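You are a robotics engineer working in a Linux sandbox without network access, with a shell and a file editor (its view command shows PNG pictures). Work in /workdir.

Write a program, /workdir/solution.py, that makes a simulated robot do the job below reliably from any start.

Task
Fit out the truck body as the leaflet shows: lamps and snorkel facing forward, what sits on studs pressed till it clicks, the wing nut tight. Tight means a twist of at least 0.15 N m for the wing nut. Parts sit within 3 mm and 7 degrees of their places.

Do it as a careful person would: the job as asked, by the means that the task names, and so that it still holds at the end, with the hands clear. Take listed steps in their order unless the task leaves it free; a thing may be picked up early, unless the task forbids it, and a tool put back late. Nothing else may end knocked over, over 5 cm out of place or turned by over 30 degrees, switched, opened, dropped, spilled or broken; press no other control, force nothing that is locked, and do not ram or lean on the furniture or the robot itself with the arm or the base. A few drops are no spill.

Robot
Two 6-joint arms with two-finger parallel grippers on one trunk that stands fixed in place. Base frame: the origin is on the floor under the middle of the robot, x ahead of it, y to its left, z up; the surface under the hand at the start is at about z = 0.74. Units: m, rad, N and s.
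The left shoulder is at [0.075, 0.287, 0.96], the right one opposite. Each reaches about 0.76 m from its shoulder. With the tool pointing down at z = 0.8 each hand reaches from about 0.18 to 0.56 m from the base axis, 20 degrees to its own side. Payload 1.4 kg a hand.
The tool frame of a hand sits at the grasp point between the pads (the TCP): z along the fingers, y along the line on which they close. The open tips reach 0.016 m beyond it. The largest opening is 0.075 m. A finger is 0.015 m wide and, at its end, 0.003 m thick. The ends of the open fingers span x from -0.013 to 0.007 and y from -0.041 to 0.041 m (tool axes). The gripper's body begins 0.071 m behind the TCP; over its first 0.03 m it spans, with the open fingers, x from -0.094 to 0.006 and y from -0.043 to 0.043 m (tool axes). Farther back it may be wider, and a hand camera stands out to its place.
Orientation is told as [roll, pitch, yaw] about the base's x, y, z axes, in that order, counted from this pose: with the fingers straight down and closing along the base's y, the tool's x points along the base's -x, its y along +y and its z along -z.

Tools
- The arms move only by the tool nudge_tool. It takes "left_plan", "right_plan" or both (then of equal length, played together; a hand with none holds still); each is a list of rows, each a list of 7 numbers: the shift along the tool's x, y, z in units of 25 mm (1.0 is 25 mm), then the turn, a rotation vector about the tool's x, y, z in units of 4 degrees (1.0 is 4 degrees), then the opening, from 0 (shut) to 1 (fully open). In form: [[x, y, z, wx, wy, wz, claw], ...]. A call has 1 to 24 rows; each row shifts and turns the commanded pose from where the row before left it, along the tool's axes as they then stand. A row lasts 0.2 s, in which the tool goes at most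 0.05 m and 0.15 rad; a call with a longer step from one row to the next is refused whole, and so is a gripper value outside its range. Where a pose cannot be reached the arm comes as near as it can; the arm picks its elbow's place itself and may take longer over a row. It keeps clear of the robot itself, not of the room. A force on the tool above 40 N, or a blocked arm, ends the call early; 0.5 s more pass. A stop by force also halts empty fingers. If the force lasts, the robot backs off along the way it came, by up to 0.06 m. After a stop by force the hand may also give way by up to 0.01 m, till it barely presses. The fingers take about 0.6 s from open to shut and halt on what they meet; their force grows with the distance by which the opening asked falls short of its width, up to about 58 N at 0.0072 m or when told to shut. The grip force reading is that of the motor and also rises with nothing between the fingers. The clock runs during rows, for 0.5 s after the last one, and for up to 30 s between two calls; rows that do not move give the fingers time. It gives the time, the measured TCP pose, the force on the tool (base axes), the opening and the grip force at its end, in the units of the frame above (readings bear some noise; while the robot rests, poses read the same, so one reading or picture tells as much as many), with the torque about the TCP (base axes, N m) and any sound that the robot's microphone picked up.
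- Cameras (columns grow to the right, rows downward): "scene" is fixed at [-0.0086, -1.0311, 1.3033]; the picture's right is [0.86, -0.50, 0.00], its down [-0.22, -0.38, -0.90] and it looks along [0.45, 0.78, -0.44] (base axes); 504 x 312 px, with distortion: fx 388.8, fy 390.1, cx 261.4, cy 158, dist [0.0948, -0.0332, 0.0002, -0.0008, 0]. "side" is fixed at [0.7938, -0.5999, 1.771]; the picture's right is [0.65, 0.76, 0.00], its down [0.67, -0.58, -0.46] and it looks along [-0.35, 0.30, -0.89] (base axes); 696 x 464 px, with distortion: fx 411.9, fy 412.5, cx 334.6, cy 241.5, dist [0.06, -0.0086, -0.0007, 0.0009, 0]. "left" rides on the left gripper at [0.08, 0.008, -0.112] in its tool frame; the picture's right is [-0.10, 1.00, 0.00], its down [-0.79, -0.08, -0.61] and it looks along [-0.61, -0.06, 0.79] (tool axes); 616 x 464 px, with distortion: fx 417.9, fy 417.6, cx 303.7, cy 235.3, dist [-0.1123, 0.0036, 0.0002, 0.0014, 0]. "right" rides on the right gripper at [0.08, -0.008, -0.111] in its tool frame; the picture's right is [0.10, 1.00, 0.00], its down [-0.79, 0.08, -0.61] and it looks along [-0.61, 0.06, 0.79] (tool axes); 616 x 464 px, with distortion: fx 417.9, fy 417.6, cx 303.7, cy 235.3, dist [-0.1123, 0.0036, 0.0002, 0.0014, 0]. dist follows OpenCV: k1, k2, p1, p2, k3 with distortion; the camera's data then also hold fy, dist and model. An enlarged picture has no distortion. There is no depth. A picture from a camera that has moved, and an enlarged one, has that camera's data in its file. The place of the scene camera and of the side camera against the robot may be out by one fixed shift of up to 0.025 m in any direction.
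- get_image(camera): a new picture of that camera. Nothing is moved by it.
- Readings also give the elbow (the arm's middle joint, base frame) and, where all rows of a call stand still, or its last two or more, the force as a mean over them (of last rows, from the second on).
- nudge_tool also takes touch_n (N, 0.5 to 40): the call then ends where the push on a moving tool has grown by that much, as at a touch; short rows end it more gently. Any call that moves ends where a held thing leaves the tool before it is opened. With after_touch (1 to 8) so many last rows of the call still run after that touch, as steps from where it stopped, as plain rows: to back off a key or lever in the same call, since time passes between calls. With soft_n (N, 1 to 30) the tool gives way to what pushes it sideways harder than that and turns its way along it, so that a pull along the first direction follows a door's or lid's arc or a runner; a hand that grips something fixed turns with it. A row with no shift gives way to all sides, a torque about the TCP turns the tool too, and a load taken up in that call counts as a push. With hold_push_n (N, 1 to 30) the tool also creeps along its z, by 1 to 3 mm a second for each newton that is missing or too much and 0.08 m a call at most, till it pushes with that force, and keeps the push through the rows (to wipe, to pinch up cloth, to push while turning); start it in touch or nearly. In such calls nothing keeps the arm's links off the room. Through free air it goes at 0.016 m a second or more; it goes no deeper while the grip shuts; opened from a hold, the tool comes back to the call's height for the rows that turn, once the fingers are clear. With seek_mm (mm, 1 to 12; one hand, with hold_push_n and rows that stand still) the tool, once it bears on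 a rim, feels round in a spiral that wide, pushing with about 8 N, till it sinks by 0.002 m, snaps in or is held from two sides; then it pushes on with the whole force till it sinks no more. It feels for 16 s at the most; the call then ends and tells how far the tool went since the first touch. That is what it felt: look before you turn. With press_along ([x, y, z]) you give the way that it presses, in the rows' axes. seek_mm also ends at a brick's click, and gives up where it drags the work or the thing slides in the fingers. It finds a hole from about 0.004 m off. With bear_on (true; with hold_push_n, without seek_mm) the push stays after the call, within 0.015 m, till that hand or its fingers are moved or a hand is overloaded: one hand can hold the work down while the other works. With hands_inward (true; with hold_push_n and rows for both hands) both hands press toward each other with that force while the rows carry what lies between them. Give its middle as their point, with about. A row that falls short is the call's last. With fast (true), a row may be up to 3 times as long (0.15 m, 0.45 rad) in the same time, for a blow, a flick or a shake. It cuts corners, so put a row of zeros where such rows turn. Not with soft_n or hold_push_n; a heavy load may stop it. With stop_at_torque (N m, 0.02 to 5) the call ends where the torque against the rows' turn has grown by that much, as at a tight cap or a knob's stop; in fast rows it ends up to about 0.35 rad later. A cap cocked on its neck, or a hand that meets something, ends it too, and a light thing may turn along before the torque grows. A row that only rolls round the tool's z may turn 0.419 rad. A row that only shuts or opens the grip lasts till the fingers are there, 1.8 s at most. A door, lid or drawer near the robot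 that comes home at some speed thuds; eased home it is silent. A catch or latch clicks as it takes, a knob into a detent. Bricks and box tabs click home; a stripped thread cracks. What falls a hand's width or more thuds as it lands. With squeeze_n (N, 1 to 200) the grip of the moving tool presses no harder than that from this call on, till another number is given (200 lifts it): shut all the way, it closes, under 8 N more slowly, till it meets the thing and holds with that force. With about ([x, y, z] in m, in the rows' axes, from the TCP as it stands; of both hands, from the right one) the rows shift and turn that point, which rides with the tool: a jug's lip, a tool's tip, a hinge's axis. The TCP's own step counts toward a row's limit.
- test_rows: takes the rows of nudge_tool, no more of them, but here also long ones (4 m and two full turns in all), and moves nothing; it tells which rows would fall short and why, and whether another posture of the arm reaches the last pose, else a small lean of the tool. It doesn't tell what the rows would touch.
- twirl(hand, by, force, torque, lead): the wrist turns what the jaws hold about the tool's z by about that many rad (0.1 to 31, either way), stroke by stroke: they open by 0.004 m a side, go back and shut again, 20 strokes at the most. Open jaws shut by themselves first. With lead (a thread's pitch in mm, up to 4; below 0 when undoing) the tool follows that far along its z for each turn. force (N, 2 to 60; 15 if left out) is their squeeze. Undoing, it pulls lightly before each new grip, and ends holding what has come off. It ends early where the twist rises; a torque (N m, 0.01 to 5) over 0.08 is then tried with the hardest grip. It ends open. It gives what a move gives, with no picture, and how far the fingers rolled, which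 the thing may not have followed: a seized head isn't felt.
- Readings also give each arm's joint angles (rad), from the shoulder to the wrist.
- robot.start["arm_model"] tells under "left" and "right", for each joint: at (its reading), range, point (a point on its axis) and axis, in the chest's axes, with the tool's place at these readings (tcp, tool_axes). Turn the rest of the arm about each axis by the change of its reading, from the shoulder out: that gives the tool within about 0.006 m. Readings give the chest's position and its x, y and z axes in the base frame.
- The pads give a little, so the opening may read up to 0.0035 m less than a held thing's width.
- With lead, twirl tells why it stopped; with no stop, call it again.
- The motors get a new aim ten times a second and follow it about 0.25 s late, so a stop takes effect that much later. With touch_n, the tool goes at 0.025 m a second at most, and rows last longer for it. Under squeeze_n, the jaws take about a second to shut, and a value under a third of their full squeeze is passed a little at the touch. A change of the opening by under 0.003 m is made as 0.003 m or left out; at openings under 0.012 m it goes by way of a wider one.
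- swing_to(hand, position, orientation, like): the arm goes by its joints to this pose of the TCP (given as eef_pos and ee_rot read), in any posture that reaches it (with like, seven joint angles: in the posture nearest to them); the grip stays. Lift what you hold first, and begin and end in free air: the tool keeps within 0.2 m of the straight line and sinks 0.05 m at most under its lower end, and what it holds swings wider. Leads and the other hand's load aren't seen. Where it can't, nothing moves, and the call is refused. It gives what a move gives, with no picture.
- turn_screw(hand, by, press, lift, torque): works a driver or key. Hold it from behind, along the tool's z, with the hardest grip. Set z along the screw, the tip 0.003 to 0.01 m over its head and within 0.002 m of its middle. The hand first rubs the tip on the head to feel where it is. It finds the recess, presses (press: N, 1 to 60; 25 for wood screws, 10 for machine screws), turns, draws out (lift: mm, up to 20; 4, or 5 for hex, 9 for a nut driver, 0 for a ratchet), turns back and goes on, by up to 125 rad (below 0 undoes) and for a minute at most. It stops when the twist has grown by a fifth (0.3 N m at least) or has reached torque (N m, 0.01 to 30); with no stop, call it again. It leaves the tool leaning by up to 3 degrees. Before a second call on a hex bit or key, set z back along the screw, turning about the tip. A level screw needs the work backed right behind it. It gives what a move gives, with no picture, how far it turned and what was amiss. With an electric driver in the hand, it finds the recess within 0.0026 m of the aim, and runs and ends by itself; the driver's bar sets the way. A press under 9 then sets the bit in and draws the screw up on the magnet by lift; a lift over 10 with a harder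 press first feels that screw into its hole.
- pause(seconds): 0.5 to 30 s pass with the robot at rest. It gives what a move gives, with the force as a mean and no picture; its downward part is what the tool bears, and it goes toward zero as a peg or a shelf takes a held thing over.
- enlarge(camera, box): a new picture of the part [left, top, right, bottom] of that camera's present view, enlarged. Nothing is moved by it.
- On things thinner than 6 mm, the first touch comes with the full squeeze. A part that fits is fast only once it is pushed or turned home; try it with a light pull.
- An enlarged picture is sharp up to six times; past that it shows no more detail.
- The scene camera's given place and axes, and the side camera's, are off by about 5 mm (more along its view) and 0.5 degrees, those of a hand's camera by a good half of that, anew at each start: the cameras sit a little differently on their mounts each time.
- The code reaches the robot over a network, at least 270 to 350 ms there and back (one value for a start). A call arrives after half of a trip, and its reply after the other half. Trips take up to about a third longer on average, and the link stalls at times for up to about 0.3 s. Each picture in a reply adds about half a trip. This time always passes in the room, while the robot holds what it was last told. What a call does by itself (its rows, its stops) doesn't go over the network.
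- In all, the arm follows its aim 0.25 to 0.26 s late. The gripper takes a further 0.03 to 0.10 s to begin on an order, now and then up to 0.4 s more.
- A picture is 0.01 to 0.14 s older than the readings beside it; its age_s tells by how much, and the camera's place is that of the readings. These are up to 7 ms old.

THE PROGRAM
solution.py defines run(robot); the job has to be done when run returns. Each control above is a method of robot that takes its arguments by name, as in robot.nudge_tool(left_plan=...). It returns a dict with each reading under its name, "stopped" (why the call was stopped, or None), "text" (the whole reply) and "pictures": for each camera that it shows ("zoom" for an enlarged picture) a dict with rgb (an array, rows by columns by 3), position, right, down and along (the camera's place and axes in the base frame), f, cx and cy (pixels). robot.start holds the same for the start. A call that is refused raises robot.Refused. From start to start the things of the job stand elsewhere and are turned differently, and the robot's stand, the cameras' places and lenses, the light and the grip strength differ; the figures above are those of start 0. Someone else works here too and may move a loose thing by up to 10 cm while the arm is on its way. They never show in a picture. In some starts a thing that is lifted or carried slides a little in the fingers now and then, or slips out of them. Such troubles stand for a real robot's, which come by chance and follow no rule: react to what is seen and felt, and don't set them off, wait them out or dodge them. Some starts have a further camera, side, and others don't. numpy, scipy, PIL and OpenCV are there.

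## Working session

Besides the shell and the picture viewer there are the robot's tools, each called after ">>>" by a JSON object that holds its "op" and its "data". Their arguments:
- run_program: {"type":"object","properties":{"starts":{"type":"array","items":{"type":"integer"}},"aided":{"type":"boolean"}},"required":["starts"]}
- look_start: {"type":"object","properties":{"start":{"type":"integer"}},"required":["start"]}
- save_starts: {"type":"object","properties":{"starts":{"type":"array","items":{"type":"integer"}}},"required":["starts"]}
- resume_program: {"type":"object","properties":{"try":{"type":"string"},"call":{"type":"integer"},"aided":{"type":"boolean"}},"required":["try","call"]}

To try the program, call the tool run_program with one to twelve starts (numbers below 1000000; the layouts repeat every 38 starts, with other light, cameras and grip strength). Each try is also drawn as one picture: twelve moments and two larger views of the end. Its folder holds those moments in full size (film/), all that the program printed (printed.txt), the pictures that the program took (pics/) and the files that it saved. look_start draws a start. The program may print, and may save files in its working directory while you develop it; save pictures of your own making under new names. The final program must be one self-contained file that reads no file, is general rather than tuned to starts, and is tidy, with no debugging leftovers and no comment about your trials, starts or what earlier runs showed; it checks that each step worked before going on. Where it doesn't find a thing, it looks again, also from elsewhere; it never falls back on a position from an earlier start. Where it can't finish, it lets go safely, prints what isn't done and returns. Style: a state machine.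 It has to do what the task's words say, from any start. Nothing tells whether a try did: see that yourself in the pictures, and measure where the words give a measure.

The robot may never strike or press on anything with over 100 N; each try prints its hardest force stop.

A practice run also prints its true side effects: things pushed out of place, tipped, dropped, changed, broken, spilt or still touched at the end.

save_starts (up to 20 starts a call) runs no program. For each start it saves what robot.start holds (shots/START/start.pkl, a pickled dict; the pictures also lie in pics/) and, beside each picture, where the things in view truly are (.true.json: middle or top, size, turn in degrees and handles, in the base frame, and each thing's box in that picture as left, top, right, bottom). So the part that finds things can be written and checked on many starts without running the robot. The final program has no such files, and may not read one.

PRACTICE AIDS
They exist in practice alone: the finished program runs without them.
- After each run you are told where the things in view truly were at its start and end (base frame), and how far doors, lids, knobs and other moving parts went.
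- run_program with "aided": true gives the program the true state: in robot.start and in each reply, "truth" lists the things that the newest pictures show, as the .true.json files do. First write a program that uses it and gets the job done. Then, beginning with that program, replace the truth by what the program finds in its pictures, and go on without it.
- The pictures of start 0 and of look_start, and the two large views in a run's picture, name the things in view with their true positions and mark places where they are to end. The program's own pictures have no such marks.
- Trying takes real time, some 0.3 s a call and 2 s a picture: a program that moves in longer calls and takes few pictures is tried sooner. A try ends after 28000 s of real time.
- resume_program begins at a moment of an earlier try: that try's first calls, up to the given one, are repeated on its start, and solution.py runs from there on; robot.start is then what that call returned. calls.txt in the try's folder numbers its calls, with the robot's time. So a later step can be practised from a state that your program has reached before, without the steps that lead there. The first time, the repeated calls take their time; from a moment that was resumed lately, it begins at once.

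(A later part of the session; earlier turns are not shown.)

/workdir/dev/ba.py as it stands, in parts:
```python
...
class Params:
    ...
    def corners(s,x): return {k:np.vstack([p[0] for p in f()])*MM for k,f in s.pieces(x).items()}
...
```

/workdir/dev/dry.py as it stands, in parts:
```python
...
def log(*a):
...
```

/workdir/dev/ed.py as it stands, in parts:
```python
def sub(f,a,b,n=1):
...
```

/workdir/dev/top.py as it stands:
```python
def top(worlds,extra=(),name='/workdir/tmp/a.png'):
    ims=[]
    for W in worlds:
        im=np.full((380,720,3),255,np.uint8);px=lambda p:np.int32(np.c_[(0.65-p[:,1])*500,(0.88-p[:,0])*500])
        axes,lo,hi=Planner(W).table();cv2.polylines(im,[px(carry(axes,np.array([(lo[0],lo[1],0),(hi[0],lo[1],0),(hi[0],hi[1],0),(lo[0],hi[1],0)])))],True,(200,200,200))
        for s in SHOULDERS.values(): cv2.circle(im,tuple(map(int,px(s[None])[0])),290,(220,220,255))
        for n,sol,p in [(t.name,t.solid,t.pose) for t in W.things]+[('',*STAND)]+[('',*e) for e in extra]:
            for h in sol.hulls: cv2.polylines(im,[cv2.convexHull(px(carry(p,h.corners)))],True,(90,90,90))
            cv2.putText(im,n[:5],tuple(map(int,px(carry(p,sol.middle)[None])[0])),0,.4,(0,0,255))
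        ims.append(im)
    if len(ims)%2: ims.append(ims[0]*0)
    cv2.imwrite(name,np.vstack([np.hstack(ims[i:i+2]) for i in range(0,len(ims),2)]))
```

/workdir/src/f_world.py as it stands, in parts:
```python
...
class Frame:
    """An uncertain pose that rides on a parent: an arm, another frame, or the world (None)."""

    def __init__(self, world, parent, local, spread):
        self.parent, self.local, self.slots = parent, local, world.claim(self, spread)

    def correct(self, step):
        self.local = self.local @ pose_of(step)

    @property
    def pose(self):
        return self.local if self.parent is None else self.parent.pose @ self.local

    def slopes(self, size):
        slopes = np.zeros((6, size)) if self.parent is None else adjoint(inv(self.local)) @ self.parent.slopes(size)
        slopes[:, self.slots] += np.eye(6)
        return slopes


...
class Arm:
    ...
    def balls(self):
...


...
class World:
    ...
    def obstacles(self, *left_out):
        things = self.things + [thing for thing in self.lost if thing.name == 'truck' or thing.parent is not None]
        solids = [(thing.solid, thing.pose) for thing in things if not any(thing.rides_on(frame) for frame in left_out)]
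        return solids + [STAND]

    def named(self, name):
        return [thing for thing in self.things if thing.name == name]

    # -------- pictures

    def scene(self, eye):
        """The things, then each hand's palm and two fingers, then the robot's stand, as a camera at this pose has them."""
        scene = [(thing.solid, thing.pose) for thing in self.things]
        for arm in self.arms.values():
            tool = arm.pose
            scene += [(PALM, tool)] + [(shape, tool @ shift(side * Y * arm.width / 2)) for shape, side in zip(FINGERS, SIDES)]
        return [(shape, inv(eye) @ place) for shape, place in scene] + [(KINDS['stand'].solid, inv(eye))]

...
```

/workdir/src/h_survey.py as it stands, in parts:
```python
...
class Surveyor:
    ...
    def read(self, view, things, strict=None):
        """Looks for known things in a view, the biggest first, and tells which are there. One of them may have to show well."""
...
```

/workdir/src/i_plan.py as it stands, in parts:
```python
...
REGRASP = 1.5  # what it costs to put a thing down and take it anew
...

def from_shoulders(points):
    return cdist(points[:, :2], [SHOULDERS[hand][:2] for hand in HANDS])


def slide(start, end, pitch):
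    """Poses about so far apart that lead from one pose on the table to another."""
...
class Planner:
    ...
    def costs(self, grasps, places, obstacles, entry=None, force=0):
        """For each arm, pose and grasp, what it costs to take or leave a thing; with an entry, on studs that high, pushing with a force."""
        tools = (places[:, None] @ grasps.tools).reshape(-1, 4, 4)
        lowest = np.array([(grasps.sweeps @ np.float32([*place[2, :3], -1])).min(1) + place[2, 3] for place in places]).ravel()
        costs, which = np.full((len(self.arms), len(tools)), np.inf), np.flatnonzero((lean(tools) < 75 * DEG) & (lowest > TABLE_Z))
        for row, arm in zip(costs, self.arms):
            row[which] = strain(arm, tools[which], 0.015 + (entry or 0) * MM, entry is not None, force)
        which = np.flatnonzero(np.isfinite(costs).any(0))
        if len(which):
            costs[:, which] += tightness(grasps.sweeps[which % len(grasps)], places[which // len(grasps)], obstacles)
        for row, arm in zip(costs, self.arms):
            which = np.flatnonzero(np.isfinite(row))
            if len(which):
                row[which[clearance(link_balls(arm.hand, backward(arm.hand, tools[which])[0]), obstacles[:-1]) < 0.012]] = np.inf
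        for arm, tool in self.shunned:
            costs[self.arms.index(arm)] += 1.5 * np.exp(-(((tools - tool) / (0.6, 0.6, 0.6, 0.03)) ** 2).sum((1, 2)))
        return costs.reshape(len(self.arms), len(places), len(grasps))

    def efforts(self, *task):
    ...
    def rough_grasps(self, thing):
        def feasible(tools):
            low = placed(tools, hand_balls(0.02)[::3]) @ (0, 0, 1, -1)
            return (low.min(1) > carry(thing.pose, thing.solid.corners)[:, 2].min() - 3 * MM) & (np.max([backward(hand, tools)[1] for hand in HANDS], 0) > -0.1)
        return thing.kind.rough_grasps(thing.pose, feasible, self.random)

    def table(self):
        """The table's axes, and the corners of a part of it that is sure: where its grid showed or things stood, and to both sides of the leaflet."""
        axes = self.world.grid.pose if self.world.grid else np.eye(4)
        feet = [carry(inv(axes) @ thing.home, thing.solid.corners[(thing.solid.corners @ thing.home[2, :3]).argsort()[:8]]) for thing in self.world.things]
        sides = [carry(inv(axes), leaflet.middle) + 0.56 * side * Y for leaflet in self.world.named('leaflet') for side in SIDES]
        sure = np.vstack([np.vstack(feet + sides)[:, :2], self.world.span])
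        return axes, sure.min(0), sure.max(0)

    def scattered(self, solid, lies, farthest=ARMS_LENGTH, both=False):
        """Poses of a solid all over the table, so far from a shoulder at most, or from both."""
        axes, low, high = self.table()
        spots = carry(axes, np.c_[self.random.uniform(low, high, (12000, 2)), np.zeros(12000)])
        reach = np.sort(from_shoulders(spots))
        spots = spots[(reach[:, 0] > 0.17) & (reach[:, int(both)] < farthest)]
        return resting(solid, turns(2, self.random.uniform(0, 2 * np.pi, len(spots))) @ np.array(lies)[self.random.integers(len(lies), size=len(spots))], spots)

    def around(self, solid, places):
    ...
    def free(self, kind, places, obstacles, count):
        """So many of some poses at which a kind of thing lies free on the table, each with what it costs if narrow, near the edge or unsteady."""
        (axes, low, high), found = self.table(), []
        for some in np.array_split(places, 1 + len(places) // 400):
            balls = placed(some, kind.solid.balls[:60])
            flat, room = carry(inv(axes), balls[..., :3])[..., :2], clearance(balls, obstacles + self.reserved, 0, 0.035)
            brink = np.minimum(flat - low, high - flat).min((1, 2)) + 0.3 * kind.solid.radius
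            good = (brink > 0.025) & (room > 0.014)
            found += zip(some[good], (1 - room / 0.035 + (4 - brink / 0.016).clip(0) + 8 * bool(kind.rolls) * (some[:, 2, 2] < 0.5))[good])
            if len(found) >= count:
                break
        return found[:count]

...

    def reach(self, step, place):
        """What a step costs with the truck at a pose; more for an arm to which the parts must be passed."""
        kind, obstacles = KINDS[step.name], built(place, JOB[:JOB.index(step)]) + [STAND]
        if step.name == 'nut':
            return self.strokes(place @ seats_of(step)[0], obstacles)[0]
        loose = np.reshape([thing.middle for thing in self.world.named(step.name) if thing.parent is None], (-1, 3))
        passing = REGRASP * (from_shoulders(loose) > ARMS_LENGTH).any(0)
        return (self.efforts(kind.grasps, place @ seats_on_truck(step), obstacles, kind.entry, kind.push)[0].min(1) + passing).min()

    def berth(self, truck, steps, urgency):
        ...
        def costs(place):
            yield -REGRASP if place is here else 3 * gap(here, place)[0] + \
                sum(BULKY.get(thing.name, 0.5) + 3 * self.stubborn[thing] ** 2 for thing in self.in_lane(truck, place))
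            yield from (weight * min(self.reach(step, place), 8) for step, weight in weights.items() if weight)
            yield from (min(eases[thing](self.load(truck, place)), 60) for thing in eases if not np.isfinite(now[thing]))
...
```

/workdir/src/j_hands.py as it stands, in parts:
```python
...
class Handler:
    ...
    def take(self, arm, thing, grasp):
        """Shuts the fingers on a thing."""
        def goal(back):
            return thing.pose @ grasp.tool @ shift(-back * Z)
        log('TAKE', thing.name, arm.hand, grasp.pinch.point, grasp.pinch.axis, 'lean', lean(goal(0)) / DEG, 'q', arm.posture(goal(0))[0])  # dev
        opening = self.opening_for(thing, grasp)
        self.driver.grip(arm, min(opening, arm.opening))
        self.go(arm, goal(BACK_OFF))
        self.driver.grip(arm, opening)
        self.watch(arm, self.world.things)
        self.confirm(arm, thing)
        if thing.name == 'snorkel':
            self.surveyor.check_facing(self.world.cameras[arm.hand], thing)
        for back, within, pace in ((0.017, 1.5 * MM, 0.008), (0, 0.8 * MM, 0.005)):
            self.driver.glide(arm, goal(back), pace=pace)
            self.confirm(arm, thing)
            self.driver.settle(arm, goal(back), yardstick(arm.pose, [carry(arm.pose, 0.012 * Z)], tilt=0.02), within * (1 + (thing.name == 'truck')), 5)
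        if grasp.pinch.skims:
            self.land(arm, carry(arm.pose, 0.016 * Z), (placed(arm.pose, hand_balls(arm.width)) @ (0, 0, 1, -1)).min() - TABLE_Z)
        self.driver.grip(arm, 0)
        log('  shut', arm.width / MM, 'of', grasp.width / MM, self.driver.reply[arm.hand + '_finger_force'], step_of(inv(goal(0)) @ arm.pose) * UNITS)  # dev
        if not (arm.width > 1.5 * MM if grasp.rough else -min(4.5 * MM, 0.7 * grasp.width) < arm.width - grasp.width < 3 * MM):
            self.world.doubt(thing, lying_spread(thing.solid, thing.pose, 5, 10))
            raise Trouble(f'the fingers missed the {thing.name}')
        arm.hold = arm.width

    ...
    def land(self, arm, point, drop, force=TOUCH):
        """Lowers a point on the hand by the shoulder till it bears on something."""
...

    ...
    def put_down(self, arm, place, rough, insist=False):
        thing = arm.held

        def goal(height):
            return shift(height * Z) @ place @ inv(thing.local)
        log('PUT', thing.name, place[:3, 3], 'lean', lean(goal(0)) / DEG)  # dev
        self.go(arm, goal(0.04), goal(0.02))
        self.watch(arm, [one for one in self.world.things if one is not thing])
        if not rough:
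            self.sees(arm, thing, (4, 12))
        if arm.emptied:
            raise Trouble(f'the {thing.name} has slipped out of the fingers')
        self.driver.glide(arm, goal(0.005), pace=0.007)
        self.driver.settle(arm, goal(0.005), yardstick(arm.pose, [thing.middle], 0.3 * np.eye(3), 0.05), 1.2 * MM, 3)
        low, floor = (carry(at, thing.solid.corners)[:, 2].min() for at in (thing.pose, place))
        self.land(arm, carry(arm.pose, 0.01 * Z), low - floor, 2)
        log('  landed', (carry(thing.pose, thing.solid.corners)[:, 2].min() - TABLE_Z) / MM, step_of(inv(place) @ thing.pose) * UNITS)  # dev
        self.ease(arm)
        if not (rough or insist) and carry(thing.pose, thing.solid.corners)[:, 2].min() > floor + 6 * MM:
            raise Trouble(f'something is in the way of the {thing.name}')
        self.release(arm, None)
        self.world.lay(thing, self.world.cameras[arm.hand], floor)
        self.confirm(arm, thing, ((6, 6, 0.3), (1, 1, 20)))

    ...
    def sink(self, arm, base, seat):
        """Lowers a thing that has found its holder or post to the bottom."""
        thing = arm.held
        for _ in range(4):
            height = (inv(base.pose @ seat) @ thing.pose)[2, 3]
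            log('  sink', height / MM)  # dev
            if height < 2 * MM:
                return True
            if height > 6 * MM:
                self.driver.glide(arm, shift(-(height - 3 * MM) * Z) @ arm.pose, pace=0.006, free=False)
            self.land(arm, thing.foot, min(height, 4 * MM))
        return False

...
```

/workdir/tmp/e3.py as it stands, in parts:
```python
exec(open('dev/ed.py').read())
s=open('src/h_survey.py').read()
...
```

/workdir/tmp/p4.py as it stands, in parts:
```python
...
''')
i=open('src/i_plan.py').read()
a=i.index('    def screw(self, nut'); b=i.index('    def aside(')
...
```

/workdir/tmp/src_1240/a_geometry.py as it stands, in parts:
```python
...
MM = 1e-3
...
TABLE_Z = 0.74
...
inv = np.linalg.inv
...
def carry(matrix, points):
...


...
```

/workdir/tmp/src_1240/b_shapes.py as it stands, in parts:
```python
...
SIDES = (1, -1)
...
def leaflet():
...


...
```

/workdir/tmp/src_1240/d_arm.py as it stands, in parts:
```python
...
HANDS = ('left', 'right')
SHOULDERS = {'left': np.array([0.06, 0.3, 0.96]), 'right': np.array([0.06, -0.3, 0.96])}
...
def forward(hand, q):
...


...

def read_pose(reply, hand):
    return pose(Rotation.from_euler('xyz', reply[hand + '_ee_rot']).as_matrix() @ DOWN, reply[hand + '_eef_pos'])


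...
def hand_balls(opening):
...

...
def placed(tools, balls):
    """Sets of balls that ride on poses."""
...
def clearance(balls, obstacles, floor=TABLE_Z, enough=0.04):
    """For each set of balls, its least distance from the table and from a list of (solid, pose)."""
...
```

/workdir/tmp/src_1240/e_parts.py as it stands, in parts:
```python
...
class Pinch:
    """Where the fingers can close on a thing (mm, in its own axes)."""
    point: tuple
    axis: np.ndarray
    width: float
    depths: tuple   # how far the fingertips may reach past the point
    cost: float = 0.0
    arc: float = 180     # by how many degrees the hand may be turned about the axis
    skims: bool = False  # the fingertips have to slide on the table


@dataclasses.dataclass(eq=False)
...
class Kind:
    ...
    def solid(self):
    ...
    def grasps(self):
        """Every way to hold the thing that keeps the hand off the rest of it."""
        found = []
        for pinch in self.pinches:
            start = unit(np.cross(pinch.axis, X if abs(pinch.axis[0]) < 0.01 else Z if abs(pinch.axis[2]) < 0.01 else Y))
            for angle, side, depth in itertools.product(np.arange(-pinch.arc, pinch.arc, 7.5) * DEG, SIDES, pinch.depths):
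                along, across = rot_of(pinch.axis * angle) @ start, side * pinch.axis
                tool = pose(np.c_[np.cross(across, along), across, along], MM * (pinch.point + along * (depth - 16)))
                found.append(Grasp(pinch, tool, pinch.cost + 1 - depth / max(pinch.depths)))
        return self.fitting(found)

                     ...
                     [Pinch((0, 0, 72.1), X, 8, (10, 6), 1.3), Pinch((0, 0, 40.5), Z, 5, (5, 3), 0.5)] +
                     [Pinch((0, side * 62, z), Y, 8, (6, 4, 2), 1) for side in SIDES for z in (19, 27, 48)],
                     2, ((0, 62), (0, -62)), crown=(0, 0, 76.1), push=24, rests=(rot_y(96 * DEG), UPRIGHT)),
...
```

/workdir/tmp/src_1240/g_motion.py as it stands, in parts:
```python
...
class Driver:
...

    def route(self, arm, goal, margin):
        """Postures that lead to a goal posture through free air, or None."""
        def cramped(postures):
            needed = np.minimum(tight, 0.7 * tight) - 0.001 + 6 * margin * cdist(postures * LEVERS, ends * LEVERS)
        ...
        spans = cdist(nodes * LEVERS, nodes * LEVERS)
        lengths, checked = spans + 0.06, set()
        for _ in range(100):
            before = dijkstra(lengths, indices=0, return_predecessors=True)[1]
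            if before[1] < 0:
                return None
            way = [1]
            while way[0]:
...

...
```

```bash
cd /workdir; h(){ awk -v b=$2 '$1+0<=b+0.01' runs/055_start$1/log.txt | tac | awk '{print} / TAKE /{exit}' | tac | grep -E "TAKE|FIT|in hand|landed|seated|sink|TROUBLE" | cut -c1-105 | sed "s/^/$1 /" | head -${3:-9}; awk -v b=$2 '$1+0>b' runs/055_start$1/log.txt | grep -E "FIT|ENTERED" | head -2 | cut -c1-90; }; h 48 2872.0; h 56 2590.2; h 60 2241.8; h 60 2789.9; h 58 3539.1
```

```text
48 2649.6 TAKE bull bar right (0, 62, 19) [0 1 0] lean 43.98 q [-0.90 1.21 0.85 0.96 0.81 -1.41]
48 2691.6   in hand [-0.33 -0.08 -0.95 -0.73 3.43 -1.41] [0.44 0.29 0.56 0.33 0.32 0.31]
48 2691.6 FIT bull bar right lean 49.11 q [-0.69 0.87 1.79 1.11 0.96 0.71]
48 2737.3   landed [-0.12 0.73 3.95 0.87 -0.95 0.05] F [-1.60 2.30 4.20]
48 2751.7   landed [-1.24 -0.47 5.44 0.90 -0.50 0.16] F [-2.70 1.80 3.10]
48 2763.9   seated? 4.95 -1.73 3.82
48 2787.9   landed [-1.77 -1.41 4.56 0.51 -0.51 -0.16] F [-0.70 0.30 3.50]
48 2803.0   seated? 4.50 -1.20 2.19
48 2814.4   landed [0.86 0.31 4.75 0.72 -0.41 0.00] F [-0.60 2 4.60]
2927.8 FIT bull bar right lean 19.85 q [-0.30 0.44 1.80 0.85 1.22 -0.26]
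2958.4 ENTERED bull bar 0
56 2219.4 TAKE bull bar right (0, 62, 19) [0 1 0] lean 36.88 q [-0.92 0.81 1.59 0.77 0.94 -1.88]
56 2247.1   in hand [0.53 -0.68 0.76 -0.96 3.92 -0.51] [0.56 0.31 0.59 0.38 0.40 0.37]
56 2247.1 FIT bull bar right lean 56.17 q [0.15 0.81 1.95 0.08 0.59 1.74]
56 2277.6   landed [-1.14 2.35 9.46 -0.22 1.21 0.58] F [-3.50 -0.70 6.70]
56 2296.2   seated? 5.94 8.00 3.55
56 2318.1   landed [-1.52 2.55 8.75 0.23 0.80 0.49] F [-4.20 0.20 7.30]
56 2377.1   landed [-2.13 4.23 10.12 -0.24 1.69 0.24] F [-2.20 -0.90 8.30]
56 2414.7   landed [0.23 0.26 6.18 -0.71 -1.66 0.63] F [-5.70 -0.30 7.60]
56 2479.6   landed [-0.14 -0.46 4.93 -1.13 -0.30 0.30] F [-6.70 -0.20 5.50]
2713.4 FIT bull bar right lean 52.29 q [0.26 0.56 2.56 -0.40 0.69 1.92]
2828.3 ENTERED bull bar 2
60 1902.3 TAKE bull bar right (0, 62, 19) [0 1 0] lean 43.94 q [-0.88 0.69 1.97 0.05 0.97 -0.78]
60 1933.2   in hand [-0.34 -0.26 0.62 -1.07 0.40 -1.16] [0.43 0.27 0.54 0.34 0.32 0.30]
60 1933.2 FIT bull bar right lean 52.20 q [-0.78 0.99 1.63 1.32 0.97 0.62]
60 1958.5   landed [0.57 0.58 5.10 1.00 -0.73 -0.11] F [0.10 -0.70 3.90]
60 1965.2   seated? 6.60 6.59 2.90
60 1984.0   landed [-0.66 -0.65 7.72 0.79 -0.17 -0.07] F [-0.80 0.90 5.60]
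60 1992.5   seated? 2.53 6.60 3.02
60 2006.2   landed [0.45 -1.05 8.22 1.08 -1.18 -0.22] F [-1.50 1.80 7.30]
60 2018.1   seated? 2.17 5.12 3.70
2361.6 FIT bull bar right lean 21.20 q [-0.09 0.38 1.91 0.78 1.90 -0.07]
2385.2 ENTERED bull bar 0
60 2449.3 TAKE fuel can left (0, 0, 31) [0 1 0] lean 7.57 q [-0.34 0.54 1.95 0.47 1.63 0.46]
60 2473.9   in hand [1.55 0.69 0.31 -0.24 -0.73 -0.02] [0.66 0.34 0.72 0.64 0.66 0.75]
60 2473.9 FIT fuel can left lean 6.69 q [-0.82 0.47 1.76 0.76 1.66 0.80]
60 2502.3   landed [-0.86 -1.00 9.03 -1.06 1.44 -0.21] F [-0.50 1.50 2.10]
60 2502.3   sink 9.03
60 2506.8   sink 2.62
60 2509.1   sink 2.51
60 2511.3   sink 2.42
60 2528.8   landed [2.08 1.13 15.02 -0.80 1.25 0.24] F [-2.10 1.70 5.40]
2998.1 FIT fuel can left lean 6.68 q [-0.26 0.17 2.19 0.74 1.45 -1.79]
3023.8 ENTERED fuel can 0
58 3309.2 TAKE cooler left (0, 0, 28) [0 1 0] lean 7.33 q [-0.19 1.18 0.83 1.10 1.68 -1.72]
58 3337.2   in hand [-1.10 0.88 1.18 -0.73 1.38 -0.94] [0.47 0.30 0.78 0.55 0.53 0.55]
58 3337.2 FIT cooler left lean 6.10 q [-0.64 0.91 1.08 1.19 1.47 1.02]
58 3376.8   landed [-0.74 0.59 6.38 0.61 -0.11 -0.58] F [-2.80 2 5.60]
58 3386.4   seated? 4.40 3.06 2.03
58 3410.2   landed [-0.99 -0.67 6.46 0.65 -0.53 0.69] F [-1.70 1.50 5.30]
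58 3419.9   seated? 4.24 2.84 2.80
58 3435.3   landed [-1.65 -2.63 7.28 0.30 -0.01 0.05] F [-2.40 2.10 6.50]
58 3466.0   landed [0.53 -0.07 6.52 1.17 -1.13 -0.62] F [0 0 7.70]
3668.3 FIT cooler left lean 7.42 q [-0.62 0.74 1.42 1.03 1.44 1.05]
3707.0 ENTERED cooler 0
```

```bash
cd /workdir; cat > tmp/e4.py <<'E'
exec(open('dev/ed.py').read())
s=open('src/i_plan.py').read()
a=s.index('    def table(self)');b=s.index('    def scattered(')
s=s[:a]+s[b:]
s=s.replace("axes, low, high = self.table()","axes, low, high = self.world.table()")
s=s.replace('''        (axes, low, high), found = self.table(), []
''','''        found = []
''').replace('''            flat, room = carry(inv(axes), balls[..., :3])[..., :2], clearance(balls, obstacles + self.reserved, 0, 0.035)
            brink = np.minimum(flat - low, high - flat).min((1, 2)) + 0.3 * kind.solid.radius
''','''            room, brink = clearance(balls, obstacles + self.reserved, 0, 0.035), self.world.inland(balls[..., :3]).min(1) + 0.3 * kind.solid.radius
''')
s=s.replace('''def from_shoulders(points):
    return cdist(points[:, :2], [SHOULDERS[hand][:2] for hand in HANDS])


''','')
open('src/i_plan.py','w').write(s)
sub('d','''def read_pose(''','''def from_shoulders(points):
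    return cdist(points[:, :2], [SHOULDERS[hand][:2] for hand in HANDS])


def read_pose(''')
sub('f','''    # -------- pictures
''','''    def table(self):
        """The table's axes, and the corners of a part of it that is sure: where its grid showed or things stood, and to both sides of the leaflet."""
        axes = self.grid.pose if self.grid else np.eye(4)
        feet = [carry(inv(axes) @ thing.home, thing.solid.corners[(thing.solid.corners @ thing.home[2, :3]).argsort()[:8]]) for thing in self.things]
        sides = [carry(inv(axes), leaflet.middle) + 0.56 * side * Y for leaflet in self.named('leaflet') for side in SIDES]
        sure = np.vstack([np.vstack(feet + sides)[:, :2], self.span])
        return axes, sure.min(0), sure.max(0)

    def inland(self, points):
        """How far within that part some points are."""
        axes, low, high = self.table()
        flat = carry(inv(axes), points)[..., :2]
        return np.minimum(flat - low, high - flat).min(-1)

    # -------- pictures
''')
sub('g','''    def route(self, arm, goal, margin):''','''    def perils(self, arm, postures, obstacles):
        """How bad a fall of the held thing would be in each of some postures: from high up, onto something, out of reach or off the table."""
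        points = forward(arm.hand, postures.reshape(-1, 6))[:, :3, 3]
        below = clearance(np.c_[points[:, :2], np.tile((TABLE_Z + 0.06, 0), (len(points), 1))][:, None], obstacles, 0)
        perils = (points[:, 2] - TABLE_Z) / 0.1 + 2 * (below < 0.025) + np.clip((from_shoulders(points).min(1) - 0.48) / 0.03, 0, 5)
        return (perils + np.clip((0.06 - self.world.inland(points)) / 0.015, 0, 6)).reshape(postures.shape[:-1])

    def route(self, arm, goal, margin):''')
sub('g','''        lengths, checked = spans + 0.06, set()
''','''        lengths, checked = spans + 0.06, set()
        if arm.held is not None:
            perils = self.perils(arm, 0.75 * nodes + 0.25 * nodes[:, None], obstacles)
            lengths = spans * (1 + perils + perils.T) / 5 + 0.06
''')
sub('i','''    def reach(self, step, place):
        """What a step costs with the truck at a pose; more for an arm to which the parts must be passed."""''','''    def reach(self, step, place, urgency):
        """What a step costs with the truck at a pose; more for an arm to which the parts must be passed."""''')
sub('i',"passing = REGRASP * (from_shoulders","passing = REGRASP * urgency ** 2 * (from_shoulders")
sub('i',"min(self.reach(step, place), 8)","min(self.reach(step, place, urgency if step is steps[0] else 1), 8)")
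# holds by which nothing is fitted
sub('e','''    skims: bool = False  # the fingertips have to slide on the table
''','''    skims: bool = False  # the fingertips have to slide on the table
    lopsided: bool = False  # it is hard to fit the thing by this hold
''')
sub('e',"(6, 4, 2), 1) for side in SIDES for z in (19, 27, 48)]","(6, 4, 2), 1, lopsided=True) for side in SIDES for z in (19, 27, 48)]")
sub('i','''        return costs.reshape(len(self.arms), len(places), len(grasps))
''','''        lopsided = np.array([grasp.pinch.lopsided and entry is not None for grasp in grasps])
        return costs.reshape(len(self.arms), len(places), len(grasps)) + 3 * REGRASP * lopsided
''')
sub('j','''        for _ in range(4):
            height = (inv(base.pose @ seat) @ thing.pose)[2, 3]
            log('  sink', height / MM)  # dev
            if height < 2 * MM:''','''        for enough in (2, 3, 4, 5):
            height = (inv(base.pose @ seat) @ thing.pose)[2, 3]
            log('  sink', height / MM)  # dev
            if height < enough * MM:''')
sub('j',"(placed(arm.pose, hand_balls(arm.width)) @ (0, 0, 1, -1)).min() - TABLE_Z)","(placed(arm.pose, hand_balls(arm.width)) @ (0, 0, 1, -1)).min() - thing.bottom)")
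sub('f','''    @property
    def foot(self):''','''    @property
    def bottom(self):
        return carry(self.pose, self.solid.corners)[:, 2].min()

    @property
    def foot(self):''')
sub('j','''        low, floor = (carry(at, thing.solid.corners)[:, 2].min() for at in (thing.pose, place))
        self.land(arm, carry(arm.pose, 0.01 * Z), low - floor, 2)''','''        floor = carry(place, thing.solid.corners)[:, 2].min()
        self.land(arm, carry(arm.pose, 0.01 * Z), thing.bottom - floor, 2)''')
sub('j',"and carry(thing.pose, thing.solid.corners)[:, 2].min() > floor + 6 * MM","and thing.bottom > floor + 6 * MM")
sub('i',"(low.min(1) > carry(thing.pose, thing.solid.corners)[:, 2].min() - 3 * MM)","(low.min(1) > thing.bottom - 3 * MM)")
E
python tmp/e4.py; sed -i 's/Planner(W).table()/W.table()/' dev/top.py; grep -n "table()" dev/*.py | head; cat dev/dry.py | cut -c1-220 | head -70; grep -n -A24 "^def truck" src/b_shapes.py | cut -c1-200
```

```text
dev/top.py:5:        axes,lo,hi=W.table();cv2.polylines(im,[px(carry(axes,np.array([(lo[0],lo[1],0),(hi[0],lo[1],0),(hi[0],hi[1],0),(lo[0],hi[1],0)])))],True,(200,200,200))
exec(open('/workdir/dev/lib.py').read())
import os;os.chdir('/workdir/tmp');LOG['file']=open('/dev/null','w');LOG['cases']=False
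LAY=pickle.load(open('/workdir/L.pkl','rb'))
START=pickle.load(open('/workdir/shots/0/start.pkl','rb'))
def layout(i,seed=None):
    W=World(START)
    for n,p in LAY[i]: Thing(W,n,p)
    ly=W.named('leaflet')[0].middle[1];W.span=np.array([(.4,ly-.62),(.5,ly+.62)])
    if seed is not None:
        rng=np.random.default_rng(seed*100+i)
        for a in W.arms.values(): a.errors[:-6]=(rng.normal(size=len(a.DOUBTS))*a.DOUBTS)[:-6]
    return W


# ---- a dry run: the real job with ideal motion and no pictures
EV=[]
def keep(job,tag=''):
    if LOG['t']>9000: raise SystemExit
    LOG['last']=freeze(job)
def truly(t): return ''
def _move(self,arm,postures,free=True):
    P=np.array(postures);W=self.world;job=self.job
    if len(P):
        if slack(P).min()<-0.035: log('LIMIT',arm.hand,slack(P).min());EV.append('limit')
        P=P.clip(LOWEST,HIGHEST)
        balls=self.bulk(arm);n=len(hand_balls(0))
        obs=[t for t in W.things if not t.rides_on(arm)]
        for t in obs:
            own=job.move is not None and t is job.move.thing and arm.opening==0
            c=clearance(placed(arm.tool(P),balls[:n]),[(t.solid,t.pose)],0).min() if not own else 1
            c2=clearance(placed(arm.tool(P),balls[n:]),[(t.solid,t.pose)],0).min() if len(balls)>n and not getattr(self,'seating',0) else 1
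            if c<-0.0008 or c2<-0.0025: log('HIT',arm.hand,t.name,c/MM,c2/MM);EV.append('hit:'+t.name)
        if shyness(forward(arm.hand,P)).min()<-0.004: log('SHY',shyness(forward(arm.hand,P)).min()/MM);EV.append('shy')
        if self.elbow_room(arm,P,balls).min()<-0.01: log('ARMS',self.elbow_room(arm,P,balls).min()/MM);EV.append('arms')
        arm.q=arm.aim=P[-1];arm.read=forward(arm.hand,arm.q);LOG['t']+=.2*len(P)+1.5
Driver.move=_move
Driver.anchor=lambda self,arm:None
def _play(self,arm,aims,**o): return True
Driver.play=_play
def _grip(self,arm,opening,**o):
    arm.opening=min(opening,OPEN);arm.width=arm.opening if opening>0 else 0 if getattr(self,'poking',0) else self.job.move.grasp.width;LOG['t']+=1.5
Driver.grip=_grip
def jump(driver,arm,tool):
    q,m=arm.posture(tool);driver.move(arm,[q])
def _settle(self,arm,goal,rows,within,tries=8): jump(self,arm,goal);LOG['t']+=4
Driver.settle=_settle
def _look(self,camera,things,*a): LOG['t']+=1;return {t:True for t in things}
Surveyor.look=_look
Surveyor.survey=lambda self:None
Surveyor.search=lambda self:None
World.fuse=lambda *a,**k:None
def _land(self,arm,point,drop,force=0): jump(self.driver,arm,shift(-drop*Z)@arm.pose)
Handler.land=_land
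def _enter(self,arm,base,seat,attempt):
    self.hover(arm,base,seat,0);self.driver.seating=1;jump(self.driver,arm,base.pose@seat@inv(arm.held.local));self.driver.seating=0;return True
Handler.enter=_enter
def _press(self,arm,point): self.driver.clicks+=1;return True
Handler.press=_press
def _poke(self,arm,thing,tool):
    self.driver.poking=1;self.driver.grip(arm,0);self.driver.poking=0
    self.go(arm,*[shift(h*Z)@thing.pose@tool for h in (.03,.02)]);self.driver.glide(arm,thing.pose@tool);self.driver.glide(arm,shift(.025*Z)@arm.pose,free=False);self.driver.clicks+=1
Handler.poke=_poke
def _tow(self,arm,truck,goal):
    hold=inv(truck.pose)@arm.pose
    for p in slide(truck.pose,goal,.015):
        truck.local=p;jump(self.driver,arm,p@hold)
        for t in self.world.things:
            if t.parent is None and t is not truck and clearance(placed(t.pose,t.solid.balls),[(truck.solid,p)],0)<0: EV.append('bulldoze:'+t.name)
    EV.append('tow');self.back_off(arm)
Handler.tow=_tow
21:def truck_cab():
22-    back, front, half, belt = -84.0, 79.0, 93.5, 83.8
23-    roof_back, roof_front, roof_half, roof = -78.0, 42.3, 80.8, 148.1
24-    cab = np.vstack([box((back, front), (-half, half), (belt - 5,)), box((roof_back, roof_front), (-roof_half, roof_half), (roof,))])
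25-    pieces = [(rounded(cab, 3.9), 'tan', 'outline')]
26-    for low, high, inward in (((72.0, 82.1, 93.9), (46.3, 72.2, 140.0), X), ((-82.0, 67.0, 104.4), (-79.2, 59.9, 138.0), -X)):
27-        pieces.append(pane([np.multiply(corner, (1, side, 1)) for corner in (low, high) for side in SIDES], inward))
28-    low_y, low_z, high_y, high_z = 91.4, 94.4, 82.1, 139.1
29-    for (a, b), (c, d) in (((-73.5, -21.7), (-69.2, -21.8)), ((-13.2, 62.7), (-13.3, 36.9))):
30-        for side in SIDES:
31-            pieces.append(pane(np.vstack([box((a, b), (side * low_y,), (low_z,)), box((c, d), (side * high_y,), (high_z,))]), side * Y))
32-    for x, y in ((23.5, 47.9), (-60.6, 58.0)):
33-        pieces += [stud(x, side * y, roof) for side in SIDES]
34-    return pieces
35-
36-
37:def truck_front():
38-    half, nose, hood, bumper = 95.1, 205.2, 85.8, 34.5
39-    pieces = [(rounded(box((-82, nose), (-half, half), (58, hood)), 1.6), 'tan', 'outline'),
40-              (rounded(box((192, nose), (-half, half), (14.1, 80)), 5), 'tan', 'outline'),
41-              (box((-94, 82), (-half, half), (4, 60)), 'tan', 'none'),
42-              (box((-215, 195), (-62, 62), (0, 58)), 'black', 'none'),
43-              (rounded(box((200, 242.7), (-89.9, 89.9), (20.4, bumper)), 3.4), 'bumper', 'outline'),
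44-              (box((nose - 1, 207.3), (-49.6, 49.7), (53.0, 78.3)), 'grille', 'outline'),
45-              stud(96.4, -79.9, hood, True)]
46-    stud_x = 226.9
47-    for side in SIDES:
48-        pieces += [(disc(10.7, (nose - 1, 207.8), 0, (0, side * 67.9, 66.8)), 'steel', 'outline'),
49-                   stud(stud_x, side * 61.9, bumper), stud(stud_x, side * 14.0, bumper)]
50-        pieces += [(box((x - 6.4, x + 6.9), (side * 94, side * 96.4), (71.7, 74.9)), 'black', 'outline') for x in (-64.7, -2.7)]
51-        for x in (138.5, -151.2):
52-            arch = [(x + way * u, side * 94.3, v) for way in SIDES for u, v in ((56.1, 10), (38.9, 51.3), (33.2, 56.0))]
53-            pieces += [(rod(arch[a], arch[b], 2.3), 'black', 'outline') for a, b in ((0, 1), (2, 5), (3, 4))]
54-            pieces += [(prism([(x + way * 58, 10), (x + way * 40, 58), (x + way * 68, 58), (x + way * 68, 10)], 1,
55-                              (side * 90, side * half)), 'tan', 'none') for way in SIDES]
56-    return pieces
57-
58-
59:def truck_bed():
60-    half, tail, front, floor, top, wall = 94.9, -231.3, -83.7, 62.3, 86.3, 4.9
61-    pieces = [(box((tail + 2, front), (2 - half, half - 2), (floor - 4, floor)), 'slate', 'none'),
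62-              (rounded(box((tail, tail + wall), (-half, half), (11.9, top)), 1.7), 'tan', 'outline'),
63-              (box((front - 2.0, front + 2), (-half + 2, half - 2), (58, top - 2)), 'tan', 'none'),
64-              (box((front - 2.3, front), (wall - half, half - wall), (floor, floor + 1)), 'tan', 'outline'),
65-              (box((tail + 3, tail + wall + 1 / 10), (wall - half, half - wall), (floor, floor + 1)), 'tan', 'outline'),
66-              (rounded(box((-242.8, -225), (-87.4, 87.4), (18.2, 31.2)), 1.5), 'bumper', 'outline')]
67-    for side in SIDES:
68-        pieces += [(rounded(box((tail, front), (side * (half - wall), side * half), (58, top)), 1.3), 'tan', 'outline'),
69-                   (box((tail + wall, front), (side * (half - wall - 1 / 10), side * (half - 3)), (floor, floor + 1)), 'tan', 'outline'),
70-                   (box((-232.0, tail + 1), (side * 76.1, side * 89.9), (56.3, 77.9)), 'red', 'outline'),
71-                   stud(-112.7, -50.0 + side * 14.0, floor)]
72-    post = (-156.6, 38.1, 0)
73-    pieces += [(disc(2.8, (floor, 92), at=post, sides=12), 'iron', 'outline'), (disc(2.8, (92, 104.3), at=post, sides=12), 'steel', 'outline')]
74-    x, y, deep, wide, rim, pitch, thick = -197.3, -52.0, 8.7, 17.7, 76.0, 11.0, 2.6
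75-    far = pitch + deep + thick
76-    pieces += [(box((x + a, x + b), (y - wide - thick, y + wide + thick), (floor, rim)), 'black', 'all')
77-               for a, b in ((-far, thick - far), (deep - pitch, pitch - deep), (far - thick, far))]
78-    pieces += [(box((x - far, x + far), (y + side * wide, y + side * (wide + thick)), (floor, rim)), 'black', 'all') for side in SIDES]
79-    holder, lip = (-157.4, -51.9, 0), 76.1
80-    return pieces + [(disc(10.4, (floor, lip), at=holder), 'black', 'all'), (disc(8.2, (lip - 1, lip + 1 / 20), at=holder), 'shade', 'outline')]
81-
82-
83:def truck():
84-    return truck_cab() + truck_front() + truck_bed()
85-
86-
87-def slab(length, width, low, high):
88-    return box((-length / 2, length / 2), (-width / 2, width / 2), (low, high))
89-
90-
91-def rack():
92-    deck, under, middle, rear, foot = 11.3, 8.2, -10.5, -52.8, 13.5
93-    pieces = [(slab(135.9, 156.7, under, deck), 'black', 'outline')]
94-    for side in SIDES:
95-        pieces += [(slab(foot, foot, 0, under) + (x, side * y, 0), 'black', 'outline') for x, y in ((rear, 58), (rear + 843 / 10, 48))]
96-        pieces += [(disc(2.7, (-1 / 20, 1), at=(x, side * y, 0), sides=12), 'shade', 'outline') for x, y in ((rear, 58), (rear + 843 / 10, 48))]  # dev
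97-        pieces += [(corners, 'black', 'outline') for corners in hoop(51.2, 29.3, deck, 9.5, 2.6, 0, (-12.1, side * 76.8, 0))]
98-        pieces += [stud(59.4, side * y, deck, True) for y in (19.0, 56.9)]
99-        pieces += [stud(middle + way * 29.0, side * 46.9, deck) for way in SIDES] + [stud(-10.4 + side * 16.0, 0, deck)]
100-    return pieces
101-
102-
103-def lamp():
104-    middle, rim = (0, 0, 18.6), 9.9
105-    return [(slab(13.4, 13.4, 0, 9.5), 'black', 'outline'),
106-            (lathe([(4.8, -7.0), (7.5, -4), (9.2, -1), (rim, 2), (rim, 7.0)], 0, middle, 32), 'black', 'outline'),
107-            (disc(9.0, (6, 7.3), 0, middle, 32), 'yellow', 'outline')]
```

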